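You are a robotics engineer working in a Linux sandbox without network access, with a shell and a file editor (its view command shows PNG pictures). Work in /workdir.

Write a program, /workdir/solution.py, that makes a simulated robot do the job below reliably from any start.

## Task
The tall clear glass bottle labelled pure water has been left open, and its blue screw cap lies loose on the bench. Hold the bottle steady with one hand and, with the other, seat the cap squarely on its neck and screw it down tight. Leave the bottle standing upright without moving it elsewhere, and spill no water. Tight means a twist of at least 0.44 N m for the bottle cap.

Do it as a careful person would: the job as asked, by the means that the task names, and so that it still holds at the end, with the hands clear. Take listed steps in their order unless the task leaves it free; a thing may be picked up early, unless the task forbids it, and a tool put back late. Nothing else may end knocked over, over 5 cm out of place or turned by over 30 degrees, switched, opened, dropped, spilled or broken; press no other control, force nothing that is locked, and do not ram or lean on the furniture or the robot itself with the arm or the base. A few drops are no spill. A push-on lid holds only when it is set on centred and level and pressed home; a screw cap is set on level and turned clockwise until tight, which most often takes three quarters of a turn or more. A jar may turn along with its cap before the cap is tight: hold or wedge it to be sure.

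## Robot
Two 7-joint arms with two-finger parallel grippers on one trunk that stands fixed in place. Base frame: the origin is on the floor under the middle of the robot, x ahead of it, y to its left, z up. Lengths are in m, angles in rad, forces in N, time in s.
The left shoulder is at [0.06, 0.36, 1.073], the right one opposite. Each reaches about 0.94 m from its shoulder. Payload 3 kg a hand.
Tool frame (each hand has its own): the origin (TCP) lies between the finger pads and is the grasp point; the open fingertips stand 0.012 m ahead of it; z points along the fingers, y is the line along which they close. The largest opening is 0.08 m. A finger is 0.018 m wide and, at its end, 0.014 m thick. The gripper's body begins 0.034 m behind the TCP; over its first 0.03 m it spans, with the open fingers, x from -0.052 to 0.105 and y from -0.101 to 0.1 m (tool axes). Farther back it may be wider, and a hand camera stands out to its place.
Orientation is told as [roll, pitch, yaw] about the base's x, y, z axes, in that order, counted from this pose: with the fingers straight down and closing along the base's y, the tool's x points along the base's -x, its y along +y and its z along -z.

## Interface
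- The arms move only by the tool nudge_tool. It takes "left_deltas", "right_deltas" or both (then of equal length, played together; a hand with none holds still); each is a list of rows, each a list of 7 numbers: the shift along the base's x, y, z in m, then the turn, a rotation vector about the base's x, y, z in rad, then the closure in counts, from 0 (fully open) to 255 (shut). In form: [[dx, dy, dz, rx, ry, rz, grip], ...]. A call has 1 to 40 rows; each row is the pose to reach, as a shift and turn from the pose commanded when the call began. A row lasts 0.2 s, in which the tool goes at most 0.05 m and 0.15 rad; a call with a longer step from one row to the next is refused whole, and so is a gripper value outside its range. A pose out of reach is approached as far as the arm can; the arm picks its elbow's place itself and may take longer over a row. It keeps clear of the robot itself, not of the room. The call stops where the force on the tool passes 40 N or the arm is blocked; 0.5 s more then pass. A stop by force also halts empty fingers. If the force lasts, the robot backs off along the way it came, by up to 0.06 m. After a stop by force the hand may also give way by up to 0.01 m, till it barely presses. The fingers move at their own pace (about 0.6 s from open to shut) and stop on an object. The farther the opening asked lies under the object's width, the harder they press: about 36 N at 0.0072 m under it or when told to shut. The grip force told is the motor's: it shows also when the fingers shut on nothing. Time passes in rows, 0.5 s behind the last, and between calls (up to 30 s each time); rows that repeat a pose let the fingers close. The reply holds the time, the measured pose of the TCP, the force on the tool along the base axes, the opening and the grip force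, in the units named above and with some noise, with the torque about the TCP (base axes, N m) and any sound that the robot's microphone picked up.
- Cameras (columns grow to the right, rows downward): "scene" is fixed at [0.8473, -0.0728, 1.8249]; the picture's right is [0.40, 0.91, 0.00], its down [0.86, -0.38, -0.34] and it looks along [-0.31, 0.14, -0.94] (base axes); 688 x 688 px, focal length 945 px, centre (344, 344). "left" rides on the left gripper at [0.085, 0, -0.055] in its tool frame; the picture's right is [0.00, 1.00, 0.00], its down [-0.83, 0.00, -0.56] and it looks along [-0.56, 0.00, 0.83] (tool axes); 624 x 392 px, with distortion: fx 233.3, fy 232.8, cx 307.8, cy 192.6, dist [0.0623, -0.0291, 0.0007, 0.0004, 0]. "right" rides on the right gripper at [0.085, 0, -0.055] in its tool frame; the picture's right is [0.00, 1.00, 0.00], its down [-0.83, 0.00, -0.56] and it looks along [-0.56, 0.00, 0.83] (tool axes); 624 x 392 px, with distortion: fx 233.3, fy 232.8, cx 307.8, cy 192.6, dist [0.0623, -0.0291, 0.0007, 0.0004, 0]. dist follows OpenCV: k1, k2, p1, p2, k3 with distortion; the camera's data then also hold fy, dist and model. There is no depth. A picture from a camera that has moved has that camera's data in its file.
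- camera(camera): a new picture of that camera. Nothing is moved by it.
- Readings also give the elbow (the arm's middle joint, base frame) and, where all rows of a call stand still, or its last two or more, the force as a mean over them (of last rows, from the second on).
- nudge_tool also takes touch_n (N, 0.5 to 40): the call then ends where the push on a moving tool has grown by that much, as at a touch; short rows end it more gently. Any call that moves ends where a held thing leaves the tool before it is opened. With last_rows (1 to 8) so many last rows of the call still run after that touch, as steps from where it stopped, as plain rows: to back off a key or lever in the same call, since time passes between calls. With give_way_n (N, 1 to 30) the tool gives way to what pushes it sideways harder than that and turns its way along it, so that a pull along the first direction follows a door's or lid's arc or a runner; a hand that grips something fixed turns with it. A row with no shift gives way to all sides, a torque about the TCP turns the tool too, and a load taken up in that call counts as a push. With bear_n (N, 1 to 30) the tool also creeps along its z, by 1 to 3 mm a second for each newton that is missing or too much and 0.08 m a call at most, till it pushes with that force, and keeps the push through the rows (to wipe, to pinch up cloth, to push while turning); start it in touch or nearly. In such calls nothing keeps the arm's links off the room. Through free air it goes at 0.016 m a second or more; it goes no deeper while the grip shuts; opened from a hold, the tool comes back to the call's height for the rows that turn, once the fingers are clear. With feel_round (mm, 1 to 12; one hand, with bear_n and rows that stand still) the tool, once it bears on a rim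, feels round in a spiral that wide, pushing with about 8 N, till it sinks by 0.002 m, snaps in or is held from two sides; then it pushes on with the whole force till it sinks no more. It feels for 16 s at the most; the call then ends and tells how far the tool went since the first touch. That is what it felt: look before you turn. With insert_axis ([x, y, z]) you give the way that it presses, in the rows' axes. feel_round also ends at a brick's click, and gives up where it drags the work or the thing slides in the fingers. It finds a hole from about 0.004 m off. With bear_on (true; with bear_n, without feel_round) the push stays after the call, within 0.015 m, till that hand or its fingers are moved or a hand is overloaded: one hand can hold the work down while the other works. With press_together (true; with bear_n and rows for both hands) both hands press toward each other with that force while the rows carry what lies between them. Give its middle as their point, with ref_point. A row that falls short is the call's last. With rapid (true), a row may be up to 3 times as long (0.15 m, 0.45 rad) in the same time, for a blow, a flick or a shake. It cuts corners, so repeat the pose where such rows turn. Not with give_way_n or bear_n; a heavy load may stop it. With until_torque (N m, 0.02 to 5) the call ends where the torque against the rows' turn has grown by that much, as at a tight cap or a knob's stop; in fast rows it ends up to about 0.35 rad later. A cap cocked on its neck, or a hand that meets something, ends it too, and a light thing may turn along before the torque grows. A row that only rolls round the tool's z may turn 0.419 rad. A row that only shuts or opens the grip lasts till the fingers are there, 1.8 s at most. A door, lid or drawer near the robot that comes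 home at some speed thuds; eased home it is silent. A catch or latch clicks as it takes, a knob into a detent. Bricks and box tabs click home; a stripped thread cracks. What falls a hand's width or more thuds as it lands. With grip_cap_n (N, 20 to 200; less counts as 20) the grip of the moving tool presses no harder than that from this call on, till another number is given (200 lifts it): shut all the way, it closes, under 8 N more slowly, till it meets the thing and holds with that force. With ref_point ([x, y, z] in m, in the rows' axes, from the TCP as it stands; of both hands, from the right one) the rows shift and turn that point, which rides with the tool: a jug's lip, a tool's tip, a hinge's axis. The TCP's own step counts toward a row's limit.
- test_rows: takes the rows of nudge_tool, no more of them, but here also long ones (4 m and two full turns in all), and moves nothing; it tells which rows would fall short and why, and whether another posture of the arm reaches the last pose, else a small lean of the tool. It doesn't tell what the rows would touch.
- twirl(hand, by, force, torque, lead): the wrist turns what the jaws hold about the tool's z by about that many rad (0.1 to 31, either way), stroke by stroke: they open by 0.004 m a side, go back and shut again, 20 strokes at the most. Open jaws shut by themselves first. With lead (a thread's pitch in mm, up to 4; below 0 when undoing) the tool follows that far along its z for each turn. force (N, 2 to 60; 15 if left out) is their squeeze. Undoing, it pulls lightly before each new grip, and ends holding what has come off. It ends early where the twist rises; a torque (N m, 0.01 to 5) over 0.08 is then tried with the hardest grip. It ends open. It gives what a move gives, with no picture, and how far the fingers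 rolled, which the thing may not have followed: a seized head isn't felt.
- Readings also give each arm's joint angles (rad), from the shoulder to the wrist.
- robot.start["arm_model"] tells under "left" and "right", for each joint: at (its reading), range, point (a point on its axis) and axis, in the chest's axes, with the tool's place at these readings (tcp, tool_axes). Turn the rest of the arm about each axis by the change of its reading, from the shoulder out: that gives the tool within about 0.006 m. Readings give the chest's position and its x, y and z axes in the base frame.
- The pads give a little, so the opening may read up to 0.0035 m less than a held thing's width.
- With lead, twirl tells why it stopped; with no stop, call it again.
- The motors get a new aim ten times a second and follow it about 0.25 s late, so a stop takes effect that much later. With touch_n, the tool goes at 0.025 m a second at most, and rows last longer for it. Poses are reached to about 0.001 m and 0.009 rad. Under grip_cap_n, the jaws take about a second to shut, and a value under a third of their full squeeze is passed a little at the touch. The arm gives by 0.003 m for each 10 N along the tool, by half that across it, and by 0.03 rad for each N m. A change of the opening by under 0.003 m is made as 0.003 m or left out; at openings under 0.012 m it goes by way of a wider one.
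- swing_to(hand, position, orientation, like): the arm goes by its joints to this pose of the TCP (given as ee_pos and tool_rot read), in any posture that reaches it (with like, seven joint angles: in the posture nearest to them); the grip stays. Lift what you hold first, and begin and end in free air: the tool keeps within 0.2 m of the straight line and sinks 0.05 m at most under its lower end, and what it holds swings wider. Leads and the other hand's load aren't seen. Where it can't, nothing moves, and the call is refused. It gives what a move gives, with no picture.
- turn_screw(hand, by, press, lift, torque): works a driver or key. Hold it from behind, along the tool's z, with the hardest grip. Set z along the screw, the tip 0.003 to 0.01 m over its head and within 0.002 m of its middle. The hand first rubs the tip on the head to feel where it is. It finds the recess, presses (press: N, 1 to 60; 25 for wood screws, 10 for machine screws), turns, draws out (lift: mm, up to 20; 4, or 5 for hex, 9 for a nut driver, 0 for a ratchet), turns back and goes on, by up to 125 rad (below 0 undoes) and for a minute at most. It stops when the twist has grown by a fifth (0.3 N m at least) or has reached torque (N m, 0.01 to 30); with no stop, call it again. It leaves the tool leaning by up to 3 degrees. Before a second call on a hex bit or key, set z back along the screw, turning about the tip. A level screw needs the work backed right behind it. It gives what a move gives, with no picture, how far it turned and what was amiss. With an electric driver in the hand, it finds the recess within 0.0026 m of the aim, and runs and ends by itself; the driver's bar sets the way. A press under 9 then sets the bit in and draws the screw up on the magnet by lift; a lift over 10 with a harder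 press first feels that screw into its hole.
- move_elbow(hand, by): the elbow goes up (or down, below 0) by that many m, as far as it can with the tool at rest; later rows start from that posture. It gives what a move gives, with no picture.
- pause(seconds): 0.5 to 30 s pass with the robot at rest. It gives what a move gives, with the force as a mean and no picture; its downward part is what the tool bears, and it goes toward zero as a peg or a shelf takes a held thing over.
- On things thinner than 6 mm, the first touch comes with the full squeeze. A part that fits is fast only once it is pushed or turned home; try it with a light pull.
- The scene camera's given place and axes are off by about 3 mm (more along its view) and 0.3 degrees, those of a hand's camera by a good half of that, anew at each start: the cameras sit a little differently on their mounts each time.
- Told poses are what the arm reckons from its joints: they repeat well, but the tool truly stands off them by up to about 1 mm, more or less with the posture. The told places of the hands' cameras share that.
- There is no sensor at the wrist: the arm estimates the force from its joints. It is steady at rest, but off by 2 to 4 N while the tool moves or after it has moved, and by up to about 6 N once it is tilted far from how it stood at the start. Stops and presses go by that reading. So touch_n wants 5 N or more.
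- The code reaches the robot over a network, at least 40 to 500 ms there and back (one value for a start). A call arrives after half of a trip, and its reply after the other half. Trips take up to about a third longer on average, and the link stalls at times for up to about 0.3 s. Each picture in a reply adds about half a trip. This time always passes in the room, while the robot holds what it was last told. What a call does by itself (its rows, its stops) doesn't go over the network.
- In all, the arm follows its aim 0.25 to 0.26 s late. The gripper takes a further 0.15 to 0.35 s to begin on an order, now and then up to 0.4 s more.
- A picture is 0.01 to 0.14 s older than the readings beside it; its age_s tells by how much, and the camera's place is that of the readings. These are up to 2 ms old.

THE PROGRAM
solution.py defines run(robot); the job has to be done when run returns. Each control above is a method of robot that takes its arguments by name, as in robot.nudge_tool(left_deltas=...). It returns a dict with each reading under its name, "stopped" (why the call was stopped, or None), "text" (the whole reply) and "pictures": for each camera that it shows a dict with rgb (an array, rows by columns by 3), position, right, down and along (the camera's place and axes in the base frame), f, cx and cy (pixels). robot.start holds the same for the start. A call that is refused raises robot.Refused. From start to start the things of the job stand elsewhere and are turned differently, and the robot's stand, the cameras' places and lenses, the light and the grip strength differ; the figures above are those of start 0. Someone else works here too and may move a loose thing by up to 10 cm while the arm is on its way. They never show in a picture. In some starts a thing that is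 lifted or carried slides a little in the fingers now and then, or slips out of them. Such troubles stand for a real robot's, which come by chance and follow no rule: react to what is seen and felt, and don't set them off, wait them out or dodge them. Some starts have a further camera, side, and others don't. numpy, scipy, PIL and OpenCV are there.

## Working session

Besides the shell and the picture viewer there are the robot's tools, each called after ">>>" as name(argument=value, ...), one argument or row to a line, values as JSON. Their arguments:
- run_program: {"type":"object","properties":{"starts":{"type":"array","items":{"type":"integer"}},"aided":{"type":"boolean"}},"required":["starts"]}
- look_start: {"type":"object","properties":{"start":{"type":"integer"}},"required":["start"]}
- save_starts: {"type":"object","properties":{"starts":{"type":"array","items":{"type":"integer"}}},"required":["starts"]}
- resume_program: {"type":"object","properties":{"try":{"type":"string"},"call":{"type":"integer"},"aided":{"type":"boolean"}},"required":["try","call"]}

Start 0 reads:
t: 0.0
left_ee_pos: [0.5856, 0.2067, 1.2604]
left_tool_rot: [0.0, 0.0, 0.0]
left_wrist_force: [0.0, 0.0, 0.0]
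left_moment: [0.0, 0.0, 0.0]
left_grip_width: 0.08
left_grip_force: 0.0
left_joint angles: [0.15, -0.026, 0.131, 1.613, 0.003, 1.555, 0.281]
left_elbow: [0.1308, 0.3381, 1.391]
right_ee_pos: [0.4819, -0.2476, 1.2598]
right_tool_rot: [0.0, 0.0, 0.0]
right_wrist_force: [0.0, 0.0, 0.0]
right_moment: [0.0, 0.0, 0.0]
right_grip_width: 0.08
right_grip_force: 0.1
right_joint angles: [0.094, -0.375, 0.133, 1.976, 0.047, 1.539, 0.216]
right_elbow: [0.0188, -0.3529, 1.397]
chest position: [-0.0001, 0.0001, 1.0728]
chest axes: [[1.0, -0.0002, 0.0], [0.0002, 1.0, 0.0], [0.0, 0.0, 1.0]]
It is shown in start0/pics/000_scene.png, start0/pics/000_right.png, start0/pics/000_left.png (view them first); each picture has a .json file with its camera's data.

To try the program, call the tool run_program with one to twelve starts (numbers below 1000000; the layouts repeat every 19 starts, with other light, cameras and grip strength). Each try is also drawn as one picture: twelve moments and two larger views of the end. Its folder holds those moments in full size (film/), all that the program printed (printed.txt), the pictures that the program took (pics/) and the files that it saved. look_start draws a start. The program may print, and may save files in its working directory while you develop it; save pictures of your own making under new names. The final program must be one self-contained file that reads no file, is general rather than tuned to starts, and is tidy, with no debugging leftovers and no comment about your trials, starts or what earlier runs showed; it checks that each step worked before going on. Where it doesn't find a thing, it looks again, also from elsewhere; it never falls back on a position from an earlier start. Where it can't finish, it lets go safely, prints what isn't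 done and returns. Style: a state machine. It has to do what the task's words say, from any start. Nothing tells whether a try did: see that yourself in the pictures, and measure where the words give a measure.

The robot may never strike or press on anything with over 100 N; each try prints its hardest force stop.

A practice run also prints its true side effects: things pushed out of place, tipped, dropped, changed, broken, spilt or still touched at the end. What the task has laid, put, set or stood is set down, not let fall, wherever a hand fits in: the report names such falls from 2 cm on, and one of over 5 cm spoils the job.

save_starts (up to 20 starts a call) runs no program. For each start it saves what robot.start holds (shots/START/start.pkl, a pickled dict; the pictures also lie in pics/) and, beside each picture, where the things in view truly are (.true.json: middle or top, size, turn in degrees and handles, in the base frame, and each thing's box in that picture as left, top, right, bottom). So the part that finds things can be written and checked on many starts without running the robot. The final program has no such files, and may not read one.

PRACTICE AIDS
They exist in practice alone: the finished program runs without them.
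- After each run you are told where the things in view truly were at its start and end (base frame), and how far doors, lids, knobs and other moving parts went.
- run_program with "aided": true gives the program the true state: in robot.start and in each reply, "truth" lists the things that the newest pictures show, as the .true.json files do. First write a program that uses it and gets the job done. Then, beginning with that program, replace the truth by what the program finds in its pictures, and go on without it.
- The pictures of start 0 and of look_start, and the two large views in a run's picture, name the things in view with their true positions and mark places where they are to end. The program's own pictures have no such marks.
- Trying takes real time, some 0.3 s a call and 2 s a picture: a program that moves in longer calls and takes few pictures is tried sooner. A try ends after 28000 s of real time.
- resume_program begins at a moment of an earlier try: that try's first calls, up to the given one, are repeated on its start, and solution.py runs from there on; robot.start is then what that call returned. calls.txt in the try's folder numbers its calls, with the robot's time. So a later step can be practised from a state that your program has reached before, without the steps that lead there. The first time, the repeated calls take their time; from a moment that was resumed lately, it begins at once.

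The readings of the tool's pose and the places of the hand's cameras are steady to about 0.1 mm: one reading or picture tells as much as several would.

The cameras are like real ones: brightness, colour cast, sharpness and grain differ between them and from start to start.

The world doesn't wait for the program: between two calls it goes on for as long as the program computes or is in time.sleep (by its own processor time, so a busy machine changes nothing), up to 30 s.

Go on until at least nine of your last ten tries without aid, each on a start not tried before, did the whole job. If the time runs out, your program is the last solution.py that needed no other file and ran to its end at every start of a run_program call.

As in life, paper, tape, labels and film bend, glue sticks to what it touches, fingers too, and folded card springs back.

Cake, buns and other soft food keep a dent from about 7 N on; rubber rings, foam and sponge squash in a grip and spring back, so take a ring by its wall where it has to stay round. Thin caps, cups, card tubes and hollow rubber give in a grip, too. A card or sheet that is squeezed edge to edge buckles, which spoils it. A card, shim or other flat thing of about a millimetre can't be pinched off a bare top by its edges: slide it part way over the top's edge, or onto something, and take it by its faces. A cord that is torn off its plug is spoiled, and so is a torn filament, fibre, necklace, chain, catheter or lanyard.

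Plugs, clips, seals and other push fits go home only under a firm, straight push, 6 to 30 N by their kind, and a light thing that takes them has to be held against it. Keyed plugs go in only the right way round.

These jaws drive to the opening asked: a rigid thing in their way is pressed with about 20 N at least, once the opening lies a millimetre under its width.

```bash
cd /workdir; ls -laR . | head -50; cat start0/pics/*.json; nproc; free -g; python3 -c "import cv2, scipy, numpy; print(cv2.__version__, scipy.__version__, numpy.__version__)"
```

```text
.:
total 16
drwxr-xr-x  4 agent agent 4096 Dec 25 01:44 .
drwxr-xr-x 22 root  root  4096 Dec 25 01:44 ..
drwxr-xr-x  2 agent agent 4096 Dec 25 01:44 pics
drwxr-xr-x  3 agent agent 4096 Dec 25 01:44 start0

./pics:
total 8
drwxr-xr-x 2 agent agent 4096 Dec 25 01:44 .
drwxr-xr-x 4 agent agent 4096 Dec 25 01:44 ..

./start0:
total 12
drwxr-xr-x 3 agent agent 4096 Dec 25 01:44 .
drwxr-xr-x 4 agent agent 4096 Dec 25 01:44 ..
drwxr-xr-x 2 agent agent 4096 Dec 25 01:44 pics

./start0/pics:
total 1160
drwxr-xr-x 2 agent agent   4096 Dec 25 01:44 .
drwxr-xr-x 3 agent agent   4096 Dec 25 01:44 ..
-rw-r--r-- 1 agent agent    270 Jan  1  1970 000_left.json
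-rw-r--r-- 1 agent agent 323120 Jan  1  1970 000_left.png
-rw-r--r-- 1 agent agent    275 Jan  1  1970 000_right.json
-rw-r--r-- 1 agent agent 271876 Jan  1  1970 000_right.png
-rw-r--r-- 1 agent agent    198 Jan  1  1970 000_scene.json
-rw-r--r-- 1 agent agent 565899 Jan  1  1970 000_scene.png
{"position": [0.5003, 0.2066, 1.3168], "right": [0.0003, 1.0, -0.0005], "down": [0.8272, -0.0, 0.562], "along": [0.562, -0.0006, -0.8272], "f": 233.3, "cx": 307.8, "cy": 192.6, "fy": 232.8, "dist": [0.0623, -0.0291, 0.0007, 0.0004, 0], "model": "radial", "age_s": 0.034}{"position": [0.3955, -0.248, 1.3152], "right": [0.0014, 1.0, -0.0009], "down": [0.8273, -0.0006, 0.5617], "along": [0.5617, -0.0015, -0.8273], "f": 233.3, "cx": 307.8, "cy": 192.6, "fy": 232.8, "dist": [0.0623, -0.0291, 0.0007, 0.0004, 0], "model": "radial", "age_s": 0.047}{"position": [0.8473, -0.0728, 1.8249], "right": [0.4041, 0.9147, 0.0], "down": [0.8613, -0.3805, -0.3368], "along": [-0.3081, 0.1361, -0.9416], "f": 945.1, "cx": 344.0, "cy": 344.0, "age_s": 0.086}2
               total        used        free      shared  buff/cache   available
Mem:               3           0           3           0           0           3
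Swap:              0           0           0
4.12.0 1.16.1 2.3.5
```

View /workdir/start0/pics/000_scene.png

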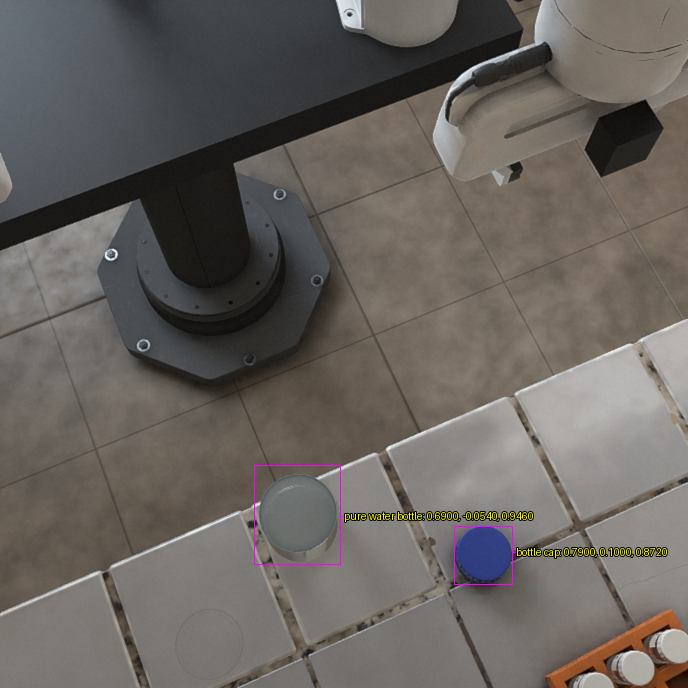

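View /workdir/start0/pics/000_right.png

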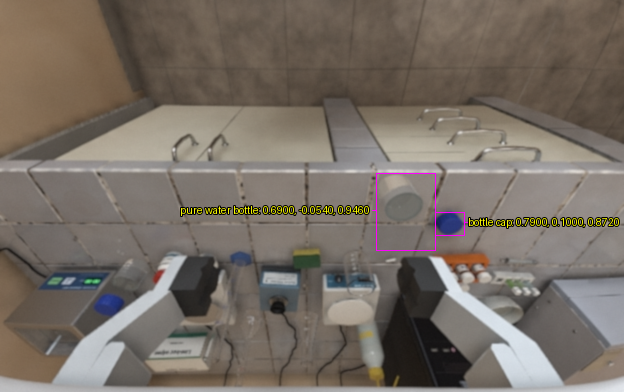

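View /workdir/start0/pics/000_left.png

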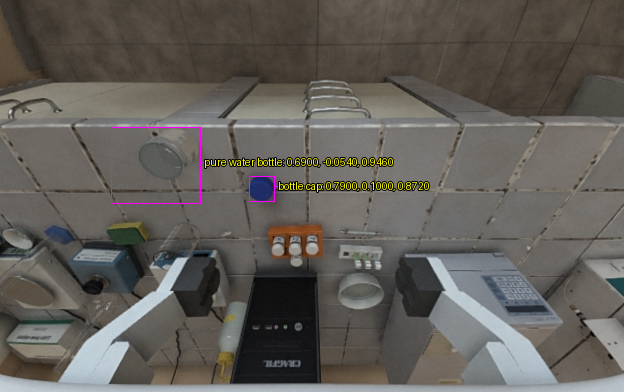

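>>> save_starts(
  starts=[0,1,2,3,4,5,6,7,8,9,10,11,12,13,14,15,16,17,18],
)

```text
shots/0: start.pkl, pics/000_scene.true.json, pics/000_right.true.json, pics/000_left.true.json
shots/1: start.pkl, pics/000_scene.true.json, pics/000_right.true.json, pics/000_left.true.json
shots/2: start.pkl, pics/000_scene.true.json, pics/000_right.true.json, pics/000_left.true.json
shots/3: start.pkl, pics/000_scene.true.json, pics/000_right.true.json, pics/000_left.true.json
shots/4: start.pkl, pics/000_scene.true.json, pics/000_right.true.json, pics/000_left.true.json
shots/5: start.pkl, pics/000_scene.true.json, pics/000_right.true.json, pics/000_left.true.json
shots/6: start.pkl, pics/000_scene.true.json, pics/000_right.true.json, pics/000_left.true.json
shots/7: start.pkl, pics/000_scene.true.json, pics/000_right.true.json, pics/000_left.true.json
shots/8: start.pkl, pics/000_scene.true.json, pics/000_right.true.json, pics/000_left.true.json
shots/9: start.pkl, pics/000_scene.true.json, pics/000_right.true.json, pics/000_left.true.json, pics/000_side.true.json
shots/10: start.pkl, pics/000_scene.true.json, pics/000_right.true.json, pics/000_left.true.json
shots/11: start.pkl, pics/000_scene.true.json, pics/000_right.true.json, pics/000_left.true.json
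shots/12: start.pkl, pics/000_scene.true.json, pics/000_right.true.json, pics/000_left.true.json
shots/13: start.pkl, pics/000_scene.true.json, pics/000_right.true.json, pics/000_left.true.json
shots/14: start.pkl, pics/000_scene.true.json, pics/000_right.true.json, pics/000_left.true.json
shots/15: start.pkl, pics/000_scene.true.json, pics/000_right.true.json, pics/000_left.true.json
shots/16: start.pkl, pics/000_scene.true.json, pics/000_right.true.json, pics/000_left.true.json
shots/17: start.pkl, pics/000_scene.true.json, pics/000_right.true.json, pics/000_left.true.json
shots/18: start.pkl, pics/000_scene.true.json, pics/000_right.true.json, pics/000_left.true.json
```

```bash
cd /workdir; ls -R shots/0 shots/9; cat shots/0/pics/*.true.json; python3 -c "
import pickle, numpy as np
s=pickle.load(open('shots/9/start.pkl','rb'))
for k,v in s.items():
    if k=='pictures':
        for c,p in v.items():
            print(c,{a:(b if a!='rgb' else b.shape) for a,b in p.items()})
    else: print(k,repr(v))
"
```

```text
shots/0:
pics
start.pkl

shots/0/pics:
000_left.json
000_left.png
000_left.true.json
000_right.json
000_right.png
000_right.true.json
000_scene.json
000_scene.png
000_scene.true.json

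shots/9:
pics
start.pkl

shots/9/pics:
000_left.json
000_left.png
000_left.true.json
000_right.json
000_right.png
000_right.true.json
000_scene.json
000_scene.png
000_scene.true.json
000_side.json
000_side.png
000_side.true.json
{"time_s": 0.0, "things": [{"name": "pure water bottle", "centre": [0.69, -0.054, 0.946], "size": [0.078, 0.078, 0.172], "yaw": 168.0, "tilt": 0, "foot_top_z": [0.86, 1.032], "box": [111, 127, 200, 203]}, {"name": "bottle cap", "centre": [0.79, 0.1, 0.872], "size": [0.053, 0.053, 0.025], "yaw": -90.0, "tilt": 0, "foot_top_z": [0.86, 0.885], "box": [249, 176, 274, 201]}]}{"time_s": 0.0, "things": [{"name": "pure water bottle", "centre": [0.69, -0.054, 0.946], "size": [0.078, 0.078, 0.172], "yaw": 168.0, "tilt": 0, "foot_top_z": [0.86, 1.032], "box": [376, 173, 435, 250]}, {"name": "bottle cap", "centre": [0.79, 0.1, 0.872], "size": [0.053, 0.053, 0.025], "yaw": -90.0, "tilt": 0, "foot_top_z": [0.86, 0.885], "box": [435, 212, 464, 235]}]}{"time_s": 0.0, "things": [{"name": "pure water bottle", "centre": [0.69, -0.054, 0.946], "size": [0.078, 0.078, 0.172], "yaw": 168.0, "tilt": 0, "foot_top_z": [0.86, 1.032], "box": [254, 465, 340, 564]}, {"name": "bottle cap", "centre": [0.79, 0.1, 0.872], "size": [0.053, 0.053, 0.025], "yaw": -90.0, "tilt": 0, "foot_top_z": [0.86, 0.885], "box": [454, 526, 512, 584]}]}stopped None
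text 't: 0.0\nleft_ee_pos: [0.5765, 0.125, 1.2667]\nleft_tool_rot: [0.0, 0.0, 0.002]\nleft_wrist_force: [0.0, 0.0, 0.0]\nleft_moment: [0.0, 0.0, 0.0]\nleft_grip_width: 0.0801\nleft_grip_force: 0.0\nleft_joint angles: [0.33, 0.045, 0.099, 1.51, -0.005, 1.587, 0.431]\nleft_elbow: [0.149, 0.321, 1.3849]\nright_ee_pos: [0.5585, -0.3724, 1.2457]\nright_tool_rot: [0.0, 0.0, 0.0]\nright_wrist_force: [0.0, 0.0, 0.0]\nright_moment: [0.0, 0.0, 0.0]\nright_grip_width: 0.0801\nright_grip_force: 0.1\nright_joint angles: [-0.003, -0.188, -0.019, 1.834, -0.003, 1.497, -0.023]\nright_elbow: [0.082, -0.362, 1.399]\nchest position: [-0.0001, 0.0002, 1.073]\nchest axes: [[1.0, 0.0, 0.0], [0.0, 1.0, 0.0], [0.0, 0.0, 1.0]]'
t 0.0
left_ee_pos [0.5765, 0.125, 1.2667]
left_tool_rot [0.0, 0.0, 0.002]
left_wrist_force [0.0, 0.0, 0.0]
left_moment [0.0, 0.0, 0.0]
left_grip_width 0.0801
left_grip_force 0.0
left_joint angles [0.33, 0.045, 0.099, 1.51, -0.005, 1.587, 0.431]
left_elbow [0.149, 0.321, 1.3849]
right_ee_pos [0.5585, -0.3724, 1.2457]
right_tool_rot [0.0, 0.0, 0.0]
right_wrist_force [0.0, 0.0, 0.0]
right_moment [0.0, 0.0, 0.0]
right_grip_width 0.0801
right_grip_force 0.1
right_joint angles [-0.003, -0.188, -0.019, 1.834, -0.003, 1.497, -0.023]
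right_elbow [0.082, -0.362, 1.399]
chest position [-0.0001, 0.0002, 1.073]
chest axes [[1.0, 0.0, 0.0], [0.0, 1.0, 0.0], [0.0, 0.0, 1.0]]
scene {'position': array([ 1.2443, -0.2075,  1.5334]), 'right': array([0.1169, 0.9931, 0.    ]), 'down': array([ 0.5817, -0.0685, -0.8105]), 'along': array([-0.805 ,  0.0948, -0.5857]), 'f': 792.6, 'cx': 344.0, 'cy': 344.0, 'age_s': 0.119, 'rgb': (688, 688, 3)}
right {'position': array([ 0.4722, -0.3725,  1.301 ]), 'right': array([-7.e-04,  1.e+00,  3.e-04]), 'down': array([8.267e-01, 4.000e-04, 5.626e-01]), 'along': array([ 5.626e-01,  7.000e-04, -8.267e-01]), 'f': 233.3, 'cx': 307.8, 'cy': 192.6, 'fy': 232.8, 'dist': array([ 0.0623, -0.0291,  0.0007,  0.0004,  0.    ]), 'model': 'radial', 'age_s': 0.113, 'rgb': (392, 624, 3)}
left {'position': array([0.4911, 0.1248, 1.3226]), 'right': array([-1.6e-03,  1.0e+00,  8.0e-04]), 'down': array([0.8261, 0.0009, 0.5634]), 'along': array([ 0.5634,  0.0015, -0.8261]), 'f': 233.3, 'cx': 307.8, 'cy': 192.6, 'fy': 232.8, 'dist': array([ 0.0623, -0.0291,  0.0007,  0.0004,  0.    ]), 'model': 'radial', 'age_s': 0.108, 'rgb': (392, 624, 3)}
side {'position': array([1.0305, 0.4832, 1.2922]), 'right': array([-0.7963,  0.6049,  0.    ]), 'down': array([ 0.1889,  0.2487, -0.95  ]), 'along': array([-0.5747, -0.7564, -0.3123]), 'f': 724.5, 'cx': 376.0, 'cy': 284.0, 'age_s': 0.11, 'rgb': (568, 752, 3)}
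arm_model {'left': {'at': [0.33074, 0.04555, 0.09948, 1.50954, -0.00471, 1.58633, 0.43127], 'range': [[-2.86234, 2.86234], [-1.72788, 1.72788], [-2.86234, 2.86234], [0.10472, 3.03687], [-2.86234, 2.86234], [-0.57596, 3.12414], [-3.64774, 2.07694]], 'point': [[0.06, 0.36, 0.0], [0.06, 0.36, 0.0], [0.0736, 0.3553, 0.3157], [0.1485, 0.3209, 0.3119], [0.4965, 0.1618, 0.4005], [0.4965, 0.1618, 0.4005], [0.5765, 0.1251, 0.2935]], 'axis': [[0.0, 0.0, -1.0], [0.3247, 0.9458, 0.0], [-0.0431, 0.0148, -0.999], [0.4169, 0.9089, -0.0045], [-0.9089, 0.4168, -0.0158], [0.4168, 0.909, 0.0001], [-0.0004, 0.0, 1.0]], 'slides': [False, False, False, False, False, False, False], 'tcp': [0.5766, 0.1251, 0.1935], 'tool_axes': [[-1.0, -0.0013, -0.0004], [-0.0013, 1.0, 0.0], [0.0004, 0.0, -1.0]]}, 'right': {'at': [-0.00279, -0.18884, -0.0199, 1.83364, -0.00384, 1.49714, -0.02199], 'range': [[-2.86234, 2.86234], [-1.72788, 1.72788], [-2.86234, 2.86234], [0.10472, 3.03687], [-2.86234, 2.86234], [-0.57596, 3.12414], [-3.64774, 2.07694]], 'point': [[0.06, -0.36, 0.0], [0.06, -0.36, 0.0], [0.0007, -0.3598, 0.3104], [0.0817, -0.3617, 0.3259], [0.4707, -0.3706, 0.3797], [0.4707, -0.3706, 0.3797], [0.5586, -0.3725, 0.2727]], 'axis': [[0.0, 0.0, 1.0], [0.0028, 1.0, 0.0], [-0.1877, 0.0005, 0.9822], [0.0222, 0.9997, 0.0037], [0.997, -0.0219, -0.074], [0.022, 0.9998, -0.0001], [-0.0005, -0.0001, -1.0]], 'slides': [False, False, False, False, False, False, False], 'tcp': [0.5585, -0.3725, 0.1727], 'tool_axes': [[-1.0, 0.0, 0.0005], [0.0, 1.0, -0.0001], [-0.0005, -0.0001, -1.0]]}}
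```

```bash
cd /workdir; mkdir -p dev; cat > dev/ov.py <<'E'
import pickle, json, numpy as np, cv2, sys
ims=[];L=[];R=[]
for i in range(19):
    s=pickle.load(open(f'shots/{i}/start.pkl','rb'))
    th={}
    for c in s['pictures']:
        for t in json.load(open(f'shots/{i}/pics/000_{c}.true.json'))['things']:
            th.setdefault(t['name'],[t,[]])[1].append(c)
    p=s['pictures']['scene']
    print(i,'L',s['left_ee_pos'],'R',s['right_ee_pos'],'scene',p['position'],p['f'],p['rgb'].shape, s['pictures']['left']['f'], s['chest position'])
    for n,(t,c) in th.items(): print('    ',n,t['centre'],t['size'],t['yaw'],t['tilt'],t['foot_top_z'],c)
    im=cv2.resize(p['rgb'][...,::-1],(400,400),interpolation=cv2.INTER_AREA).copy(); cv2.putText(im,str(i),(5,25),0,1,(0,0,255),2); ims.append(im)
ims.append(np.zeros_like(ims[0]))
cv2.imwrite('dev/scenes.png',np.vstack([np.hstack(ims[r*5:r*5+5]) for r in range(4)]))
E
python3 dev/ov.py
```

```text
0 L [0.5856, 0.2067, 1.2604] R [0.4819, -0.2476, 1.2598] scene [ 0.8473 -0.0728  1.8249] 945.1 (688, 688, 3) 233.3 [-0.0001, 0.0001, 1.0728]
     pure water bottle [0.69, -0.054, 0.946] [0.078, 0.078, 0.172] 168.0 0 [0.86, 1.032] ['scene', 'right', 'left']
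     bottle cap [0.79, 0.1, 0.872] [0.053, 0.053, 0.025] -90.0 0 [0.86, 0.885] ['scene', 'right', 'left']
1 L [0.5895, 0.2119, 1.2284] R [0.5246, -0.3226, 1.2079] scene [ 0.8601 -0.136   1.8312] 945.1 (688, 688, 3) 233.3 [0.0, -0.0, 1.0731]
     pure water bottle [0.738, -0.126, 0.946] [0.078, 0.078, 0.172] -143.0 0 [0.86, 1.032] ['scene', 'right', 'left']
     bottle cap [0.74, 0.05, 0.872] [0.053, 0.053, 0.025] -90.0 0 [0.86, 0.885] ['scene', 'right', 'left']
     vial cap [0.887, 0.166, 0.918] [0.03, 0.03, 0.012] -100.0 0 [0.912, 0.924] ['scene', 'scene', 'right', 'right', 'left', 'left']
2 L [0.58, 0.0515, 1.2636] R [0.4944, -0.312, 1.2667] scene [ 0.6727 -0.3376  1.8078] 868.3 (688, 688, 3) 233.3 [0.0, 0.0, 1.073]
     pure water bottle [0.707, -0.257, 0.946] [0.078, 0.078, 0.172] 131.0 0 [0.86, 1.032] ['scene', 'right', 'left']
     bottle cap [0.74, 0.05, 0.872] [0.053, 0.053, 0.025] -90.0 0 [0.86, 0.885] ['scene', 'right', 'left']
3 L [0.6795, 0.1554, 1.1748] R [0.5824, -0.3671, 1.2479] scene [ 0.5768 -0.189   1.8638] 945.1 (688, 688, 3) 233.3 [0.0001, -0.0001, 1.0729]
     pure water bottle [0.683, -0.195, 0.946] [0.078, 0.078, 0.172] 31.0 0 [0.86, 1.032] ['scene', 'right', 'left']
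     bottle cap [0.74, 0.1, 0.872] [0.053, 0.053, 0.025] -90.0 0 [0.86, 0.885] ['scene', 'right', 'left']
     vial cap [0.889, 0.174, 0.918] [0.03, 0.03, 0.012] -92.0 0 [0.912, 0.924] ['scene', 'scene', 'scene', 'scene', 'right', 'right', 'right', 'right', 'left', 'left', 'left', 'left']
     sample vial [0.889, 0.174, 0.892] [0.028, 0.028, 0.057] -92.0 0 [0.864, 0.921] ['scene', 'scene', 'scene', 'scene', 'right', 'right', 'right', 'right', 'left', 'left', 'left', 'left']
     vial rack [0.91, 0.175, 0.873] [0.136, 0.094, 0.026] -87.0 0 [0.86, 0.886] ['scene', 'right', 'left']Traceback (most recent call last):
  File "/workdir/dev/ov.py", line 11, in <module>
    for n,(t,c) in th.items(): print('    ',n,t['centre'],t['size'],t['yaw'],t['tilt'],t['foot_top_z'],c)
                                                          ~^^^^^^^^
KeyError: 'size'
```

View /workdir/dev/scenes.png

```text
The path /workdir/dev/scenes.png does not exist. Please provide a valid path.
```

```bash
cd /workdir; sed -i "s/for n,(t,c) in th.items(): print.*/for n,(t,c) in th.items():\n        if n in('pure water bottle','bottle cap'): print('    ',{k:v for k,v in t.items() if k!='box'},c)\n    print('    ',[n for n in th])/" dev/ov.py; python3 dev/ov.py
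```

```text
0 L [0.5856, 0.2067, 1.2604] R [0.4819, -0.2476, 1.2598] scene [ 0.8473 -0.0728  1.8249] 945.1 (688, 688, 3) 233.3 [-0.0001, 0.0001, 1.0728]
     {'name': 'pure water bottle', 'centre': [0.69, -0.054, 0.946], 'size': [0.078, 0.078, 0.172], 'yaw': 168.0, 'tilt': 0, 'foot_top_z': [0.86, 1.032]} ['scene', 'right', 'left']
     {'name': 'bottle cap', 'centre': [0.79, 0.1, 0.872], 'size': [0.053, 0.053, 0.025], 'yaw': -90.0, 'tilt': 0, 'foot_top_z': [0.86, 0.885]} ['scene', 'right', 'left']
     ['pure water bottle', 'bottle cap']
1 L [0.5895, 0.2119, 1.2284] R [0.5246, -0.3226, 1.2079] scene [ 0.8601 -0.136   1.8312] 945.1 (688, 688, 3) 233.3 [0.0, -0.0, 1.0731]
     {'name': 'pure water bottle', 'centre': [0.738, -0.126, 0.946], 'size': [0.078, 0.078, 0.172], 'yaw': -143.0, 'tilt': 0, 'foot_top_z': [0.86, 1.032]} ['scene', 'right', 'left']
     {'name': 'bottle cap', 'centre': [0.74, 0.05, 0.872], 'size': [0.053, 0.053, 0.025], 'yaw': -90.0, 'tilt': 0, 'foot_top_z': [0.86, 0.885]} ['scene', 'right', 'left']
     ['pure water bottle', 'bottle cap', 'vial cap']
2 L [0.58, 0.0515, 1.2636] R [0.4944, -0.312, 1.2667] scene [ 0.6727 -0.3376  1.8078] 868.3 (688, 688, 3) 233.3 [0.0, 0.0, 1.073]
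     {'name': 'pure water bottle', 'centre': [0.707, -0.257, 0.946], 'size': [0.078, 0.078, 0.172], 'yaw': 131.0, 'tilt': 0, 'foot_top_z': [0.86, 1.032]} ['scene', 'right', 'left']
     {'name': 'bottle cap', 'centre': [0.74, 0.05, 0.872], 'size': [0.053, 0.053, 0.025], 'yaw': -90.0, 'tilt': 0, 'foot_top_z': [0.86, 0.885]} ['scene', 'right', 'left']
     ['pure water bottle', 'bottle cap']
3 L [0.6795, 0.1554, 1.1748] R [0.5824, -0.3671, 1.2479] scene [ 0.5768 -0.189   1.8638] 945.1 (688, 688, 3) 233.3 [0.0001, -0.0001, 1.0729]
     {'name': 'pure water bottle', 'centre': [0.683, -0.195, 0.946], 'size': [0.078, 0.078, 0.172], 'yaw': 31.0, 'tilt': 0, 'foot_top_z': [0.86, 1.032]} ['scene', 'right', 'left']
     {'name': 'bottle cap', 'centre': [0.74, 0.1, 0.872], 'size': [0.053, 0.053, 0.025], 'yaw': -90.0, 'tilt': 0, 'foot_top_z': [0.86, 0.885]} ['scene', 'right', 'left']
     ['pure water bottle', 'bottle cap', 'vial cap', 'sample vial', 'vial rack', 'spare computer power button', 'syringe plunger', 'stir bar', 'glass syringe', 'measuring cylinder']
4 L [0.5858, 0.2268, 1.261] R [0.6611, -0.2269, 1.197] scene [ 1.0161 -0.0537  2.1596] 945.1 (688, 688, 3) 233.3 [0.0, 0.0001, 1.0729]
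     {'name': 'pure water bottle', 'centre': [0.8, -0.008, 0.946], 'size': [0.078, 0.078, 0.172], 'yaw': 46.0, 'tilt': 0, 'foot_top_z': [0.86, 1.032]} ['scene', 'right', 'left']
     ['pure water bottle', 'measuring cylinder']
5 L [0.5539, 0.0821, 1.2293] R [0.5699, -0.2868, 1.1719] scene [ 0.5928 -0.3267  1.8007] 945.1 (688, 688, 3) 233.3 [-0.0001, 0.0, 1.073]
     {'name': 'pure water bottle', 'centre': [0.656, -0.19, 0.946], 'size': [0.078, 0.078, 0.172], 'yaw': -1.0, 'tilt': 0, 'foot_top_z': [0.86, 1.032]} ['scene', 'right', 'left']
     {'name': 'bottle cap', 'centre': [0.74, 0.05, 0.872], 'size': [0.053, 0.053, 0.025], 'yaw': -90.0, 'tilt': 0, 'foot_top_z': [0.86, 0.885]} ['scene', 'right', 'left']
     ['pure water bottle', 'bottle cap', 'sponge', 'medium beaker', 'measuring cylinder']
6 L [0.5509, 0.1623, 1.2264] R [0.5751, -0.3466, 1.1763] scene [ 0.8589 -0.0405  1.8445] 945.1 (688, 688, 3) 233.3 [0.0, -0.0002, 1.0729]
     {'name': 'pure water bottle', 'centre': [0.775, -0.153, 0.946], 'size': [0.078, 0.078, 0.172], 'yaw': 34.0, 'tilt': 0, 'foot_top_z': [0.86, 1.032]} ['scene', 'right', 'left']
     {'name': 'bottle cap', 'centre': [0.79, 0.1, 0.872], 'size': [0.053, 0.053, 0.025], 'yaw': -90.0, 'tilt': 0, 'foot_top_z': [0.86, 0.885]} ['scene', 'right', 'left']
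     ['pure water bottle', 'bottle cap', 'measuring cylinder']
7 L [0.5713, 0.0657, 1.2573] R [0.5594, -0.4027, 1.189] scene [ 0.6152 -0.278   1.8367] 945.1 (688, 688, 3) 233.3 [-0.0001, 0.0001, 1.073]
     {'name': 'pure water bottle', 'centre': [0.725, -0.259, 0.946], 'size': [0.078, 0.078, 0.172], 'yaw': 40.0, 'tilt': 0, 'foot_top_z': [0.86, 1.032]} ['scene', 'right', 'left']
     {'name': 'bottle cap', 'centre': [0.74, 0.05, 0.872], 'size': [0.053, 0.053, 0.025], 'yaw': -90.0, 'tilt': 0, 'foot_top_z': [0.86, 0.885]} ['scene', 'right', 'left']
     ['pure water bottle', 'measuring cylinder', 'bottle cap']
8 L [0.5137, 0.2238, 1.2042] R [0.6242, -0.2846, 1.1744] scene [ 0.8047 -0.2098  1.8162] 888.1 (688, 688, 3) 233.3 [-0.0, 0.0, 1.0731]
     {'name': 'pure water bottle', 'centre': [0.7, -0.114, 0.946], 'size': [0.078, 0.078, 0.172], 'yaw': -1.0, 'tilt': 0, 'foot_top_z': [0.86, 1.032]} ['scene', 'right', 'left']
     {'name': 'bottle cap', 'centre': [0.79, 0.15, 0.872], 'size': [0.053, 0.053, 0.025], 'yaw': -90.0, 'tilt': 0, 'foot_top_z': [0.86, 0.885]} ['scene', 'right', 'left']
     ['pure water bottle', 'measuring cylinder', 'sponge', 'bottle cap']
9 L [0.5765, 0.125, 1.2667] R [0.5585, -0.3724, 1.2457] scene [ 1.2443 -0.2075  1.5334] 792.6 (688, 688, 3) 233.3 [-0.0001, 0.0002, 1.073]
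     {'name': 'pure water bottle', 'centre': [0.723, -0.128, 0.946], 'size': [0.078, 0.078, 0.172], 'yaw': 159.0, 'tilt': 0, 'foot_top_z': [0.86, 1.032]} ['scene', 'right', 'left', 'side']
     ['pure water bottle']
10 L [0.5783, 0.242, 1.2052] R [0.5525, -0.2794, 1.2159] scene [ 0.6831 -0.056   1.8435] 936.7 (688, 688, 3) 233.3 [-0.0001, -0.0001, 1.0729]
     {'name': 'pure water bottle', 'centre': [0.708, -0.077, 0.946], 'size': [0.078, 0.078, 0.172], 'yaw': 135.0, 'tilt': 0, 'foot_top_z': [0.86, 1.032]} ['scene', 'right', 'left']
     {'name': 'bottle cap', 'centre': [0.74, 0.15, 0.872], 'size': [0.053, 0.053, 0.025], 'yaw': -90.0, 'tilt': 0, 'foot_top_z': [0.86, 0.885]} ['scene', 'right', 'left']
     ['pure water bottle', 'bottle cap', 'vial cap', 'measuring cylinder', 'sample vial']
11 L [0.5209, 0.0988, 1.2508] R [0.6276, -0.2981, 1.253] scene [ 0.6417 -0.0531  1.8526] 945.1 (688, 688, 3) 233.3 [0.0001, 0.0, 1.073]
     {'name': 'pure water bottle', 'centre': [0.667, -0.178, 0.946], 'size': [0.078, 0.078, 0.172], 'yaw': 177.0, 'tilt': 0, 'foot_top_z': [0.86, 1.032]} ['scene', 'right', 'left']
     {'name': 'bottle cap', 'centre': [0.74, 0.1, 0.872], 'size': [0.053, 0.053, 0.025], 'yaw': -90.0, 'tilt': 0, 'foot_top_z': [0.86, 0.885]} ['scene', 'right', 'left']
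     ['pure water bottle', 'measuring cylinder', 'bottle cap']
12 L [0.49, 0.1951, 1.1967] R [0.4889, -0.3199, 1.2156] scene [ 0.7464 -0.1702  1.8704] 945.1 (688, 688, 3) 233.3 [-0.0, -0.0001, 1.0731]
     {'name': 'pure water bottle', 'centre': [0.774, -0.151, 0.946], 'size': [0.078, 0.078, 0.172], 'yaw': 85.0, 'tilt': 0, 'foot_top_z': [0.86, 1.032]} ['scene', 'right', 'left']
     ['pure water bottle']
13 L [0.6109, 0.214, 1.249] R [0.4937, -0.2251, 1.1762] scene [ 0.6849 -0.1306  2.1807] 945.1 (688, 688, 3) 233.3 [-0.0, 0.0, 1.0729]
     {'name': 'pure water bottle', 'centre': [0.752, -0.158, 0.946], 'size': [0.078, 0.078, 0.172], 'yaw': 35.0, 'tilt': 0, 'foot_top_z': [0.86, 1.032]} ['scene', 'right', 'left']
     {'name': 'bottle cap', 'centre': [0.79, 0.1, 0.872], 'size': [0.053, 0.053, 0.025], 'yaw': -90.0, 'tilt': 0, 'foot_top_z': [0.86, 0.885]} ['scene', 'right', 'left']
     ['pure water bottle', 'bottle cap']
14 L [0.555, 0.1557, 1.2508] R [0.4785, -0.2401, 1.2493] scene [ 0.6959 -0.294   1.7921] 945.1 (688, 688, 3) 233.3 [0.0, -0.0002, 1.0731]
     {'name': 'pure water bottle', 'centre': [0.699, -0.173, 0.946], 'size': [0.078, 0.078, 0.172], 'yaw': 102.0, 'tilt': 0, 'foot_top_z': [0.86, 1.032]} ['scene', 'right', 'left']
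     {'name': 'bottle cap', 'centre': [0.79, 0.1, 0.872], 'size': [0.053, 0.053, 0.025], 'yaw': -90.0, 'tilt': 0, 'foot_top_z': [0.86, 0.885]} ['scene', 'right', 'left']
     ['pure water bottle', 'bottle cap']
15 L [0.6203, 0.175, 1.1921] R [0.487, -0.328, 1.2288] scene [ 0.6706 -0.1911  1.8909] 945.1 (688, 688, 3) 233.3 [-0.0002, 0.0001, 1.0731]
     {'name': 'pure water bottle', 'centre': [0.818, -0.186, 0.946], 'size': [0.078, 0.078, 0.172], 'yaw': -50.0, 'tilt': 0, 'foot_top_z': [0.86, 1.032]} ['scene', 'right', 'left']
     {'name': 'bottle cap', 'centre': [0.79, 0.1, 0.872], 'size': [0.053, 0.053, 0.025], 'yaw': -90.0, 'tilt': 0, 'foot_top_z': [0.86, 0.885]} ['scene', 'right', 'left']
     ['pure water bottle', 'bottle cap', 'vial cap', 'sample vial']
16 L [0.5922, 0.168, 1.1991] R [0.5571, -0.3337, 1.2436] scene [ 0.6806 -0.1852  1.8679] 945.1 (688, 688, 3) 233.3 [0.0001, 0.0001, 1.0729]
     {'name': 'pure water bottle', 'centre': [0.793, -0.167, 0.946], 'size': [0.078, 0.078, 0.172], 'yaw': 78.0, 'tilt': 0, 'foot_top_z': [0.86, 1.032]} ['scene', 'right', 'left']
     {'name': 'bottle cap', 'centre': [0.79, 0.1, 0.872], 'size': [0.053, 0.053, 0.025], 'yaw': -90.0, 'tilt': 0, 'foot_top_z': [0.86, 0.885]} ['scene', 'right', 'left']
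     ['pure water bottle', 'bottle cap', 'vial cap']
17 L [0.5853, 0.2092, 1.2374] R [0.6364, -0.2691, 1.169] scene [ 0.6308 -0.1063  1.8395] 945.1 (688, 688, 3) 233.3 [-0.0001, -0.0, 1.073]
     {'name': 'pure water bottle', 'centre': [0.749, -0.123, 0.946], 'size': [0.078, 0.078, 0.172], 'yaw': 31.0, 'tilt': 0, 'foot_top_z': [0.86, 1.032]} ['scene', 'right', 'left']
     ['pure water bottle', 'measuring cylinder', 'sponge']
18 L [0.6141, 0.1428, 1.229] R [0.5687, -0.3078, 1.1678] scene [ 0.5833 -0.1555  1.8326] 945.1 (688, 688, 3) 233.3 [-0.0001, -0.0001, 1.073]
     {'name': 'pure water bottle', 'centre': [0.691, -0.206, 0.946], 'size': [0.078, 0.078, 0.172], 'yaw': -112.0, 'tilt': 0, 'foot_top_z': [0.86, 1.032]} ['scene', 'right', 'left']
     {'name': 'bottle cap', 'centre': [0.79, 0.05, 0.872], 'size': [0.053, 0.053, 0.025], 'yaw': -90.0, 'tilt': 0, 'foot_top_z': [0.86, 0.885]} ['scene', 'right', 'left']
     ['pure water bottle', 'bottle cap', 'vial cap']
```

View /workdir/dev/scenes.png

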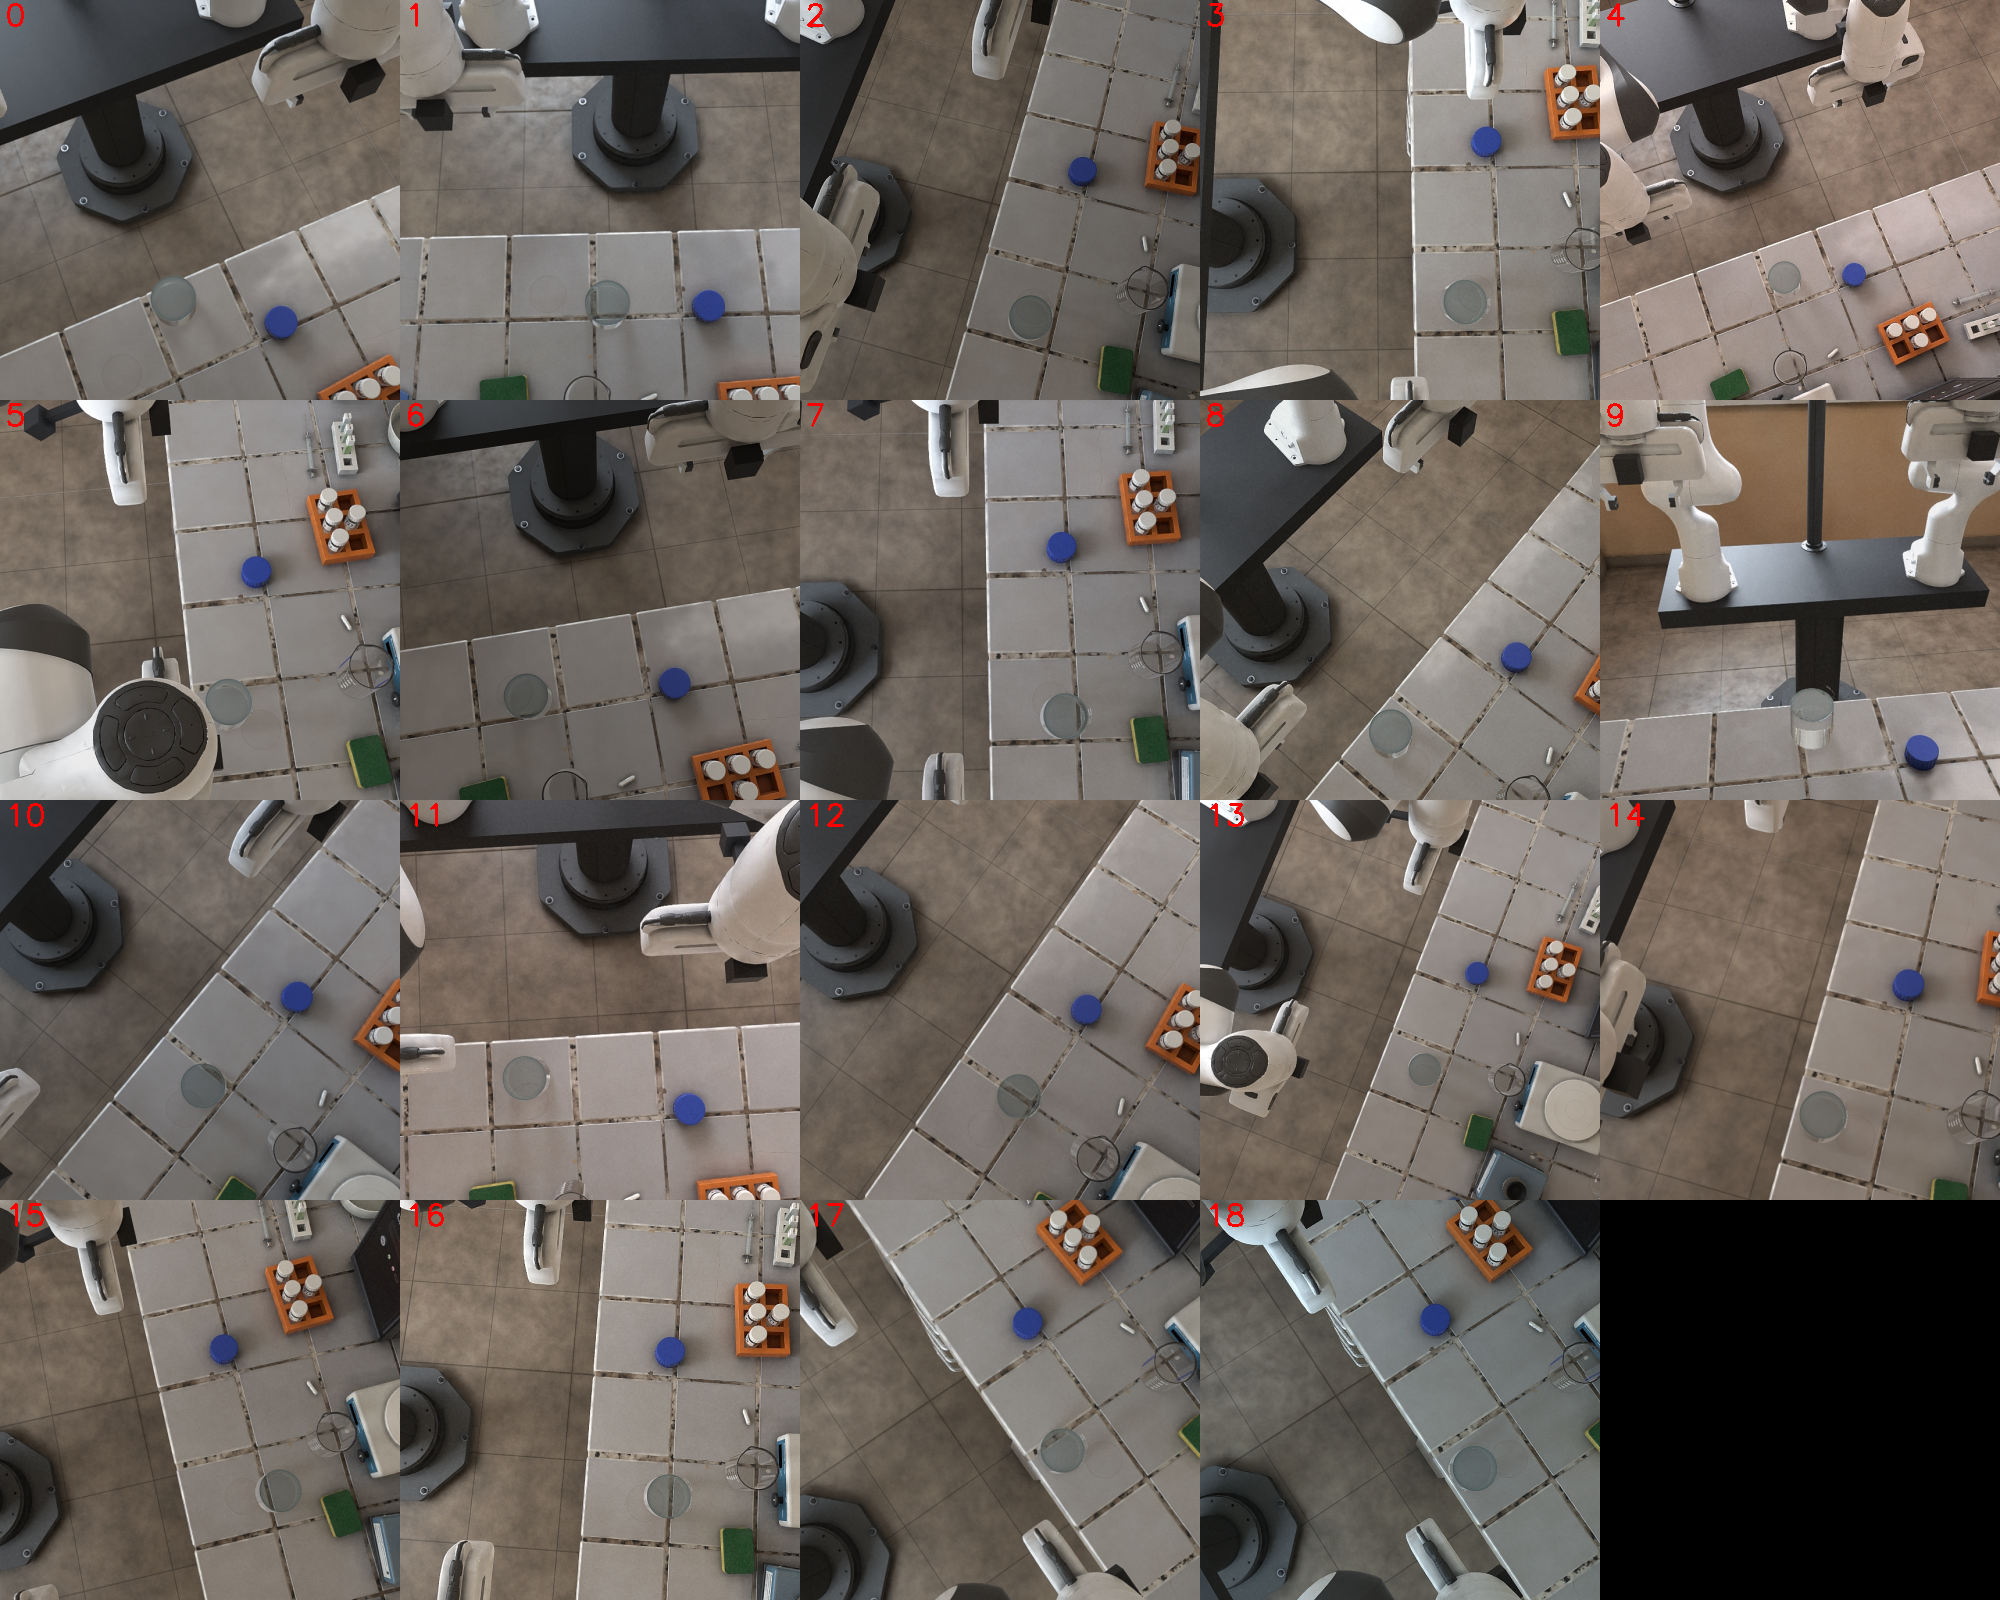

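```bash
cd /workdir; cat shots/9/pics/*.true.json; echo; cat shots/4/pics/000_scene.true.json; cat > dev/crop.py <<'E'
import pickle, json, numpy as np, cv2, sys
rows=[]
for cam in ['scene','right','left']:
  ims=[]
  for i in range(19):
    s=pickle.load(open(f'shots/{i}/start.pkl','rb'))
    im=s['pictures'][cam]['rgb'][...,::-1]
    t=[t for t in json.load(open(f'shots/{i}/pics/000_{cam}.true.json'))['things'] if t['name']=='pure water bottle'][0]
    l,tp,r,b=t['box']; cx,cy=(l+r)//2,(tp+b)//2; h=75 if cam=='scene' else 65
    P=cv2.copyMakeBorder(im,200,200,200,200,0)
    c=cv2.resize(P[cy-h+200:cy+h+200,cx-h+200:cx+h+200],(390,390),interpolation=cv2.INTER_CUBIC); cv2.putText(c,str(i),(5,25),0,1,(0,0,255),2); ims.append(c)
  ims.append(np.zeros_like(ims[0]))
  cv2.imwrite(f'dev/crop_{cam}.png',np.vstack([np.hstack(ims[r*5:r*5+5]) for r in range(4)]))
E
python3 dev/crop.py
```

```text
{"time_s": 0.0, "things": [{"name": "pure water bottle", "centre": [0.723, -0.128, 0.946], "size": [0.078, 0.078, 0.172], "yaw": 159.0, "tilt": 0, "foot_top_z": [0.86, 1.032], "box": [129, 144, 209, 221]}]}{"time_s": 0.0, "things": [{"name": "pure water bottle", "centre": [0.723, -0.128, 0.946], "size": [0.078, 0.078, 0.172], "yaw": 159.0, "tilt": 0, "foot_top_z": [0.86, 1.032], "box": [404, 156, 482, 237]}]}{"time_s": 0.0, "things": [{"name": "pure water bottle", "centre": [0.723, -0.128, 0.946], "size": [0.078, 0.078, 0.172], "yaw": 159.0, "tilt": 0, "foot_top_z": [0.86, 1.032], "box": [325, 440, 406, 604]}]}{"time_s": 0.0, "things": [{"name": "pure water bottle", "centre": [0.723, -0.128, 0.946], "size": [0.078, 0.078, 0.172], "yaw": 159.0, "tilt": 0, "foot_top_z": [0.86, 1.032], "box": [213, 316, 293, 493]}]}
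{"time_s": 0.0, "things": [{"name": "pure water bottle", "centre": [0.8, -0.008, 0.946], "size": [0.078, 0.078, 0.172], "yaw": 46.0, "tilt": 0, "foot_top_z": [0.86, 1.032], "box": [286, 443, 347, 515]}, {"name": "measuring cylinder", "centre": [0.99, -0.39, 0.985], "size": [0.066, 0.057, 0.25], "yaw": -90.0, "tilt": 0, "foot_top_z": [0.86, 1.11]}]}
```

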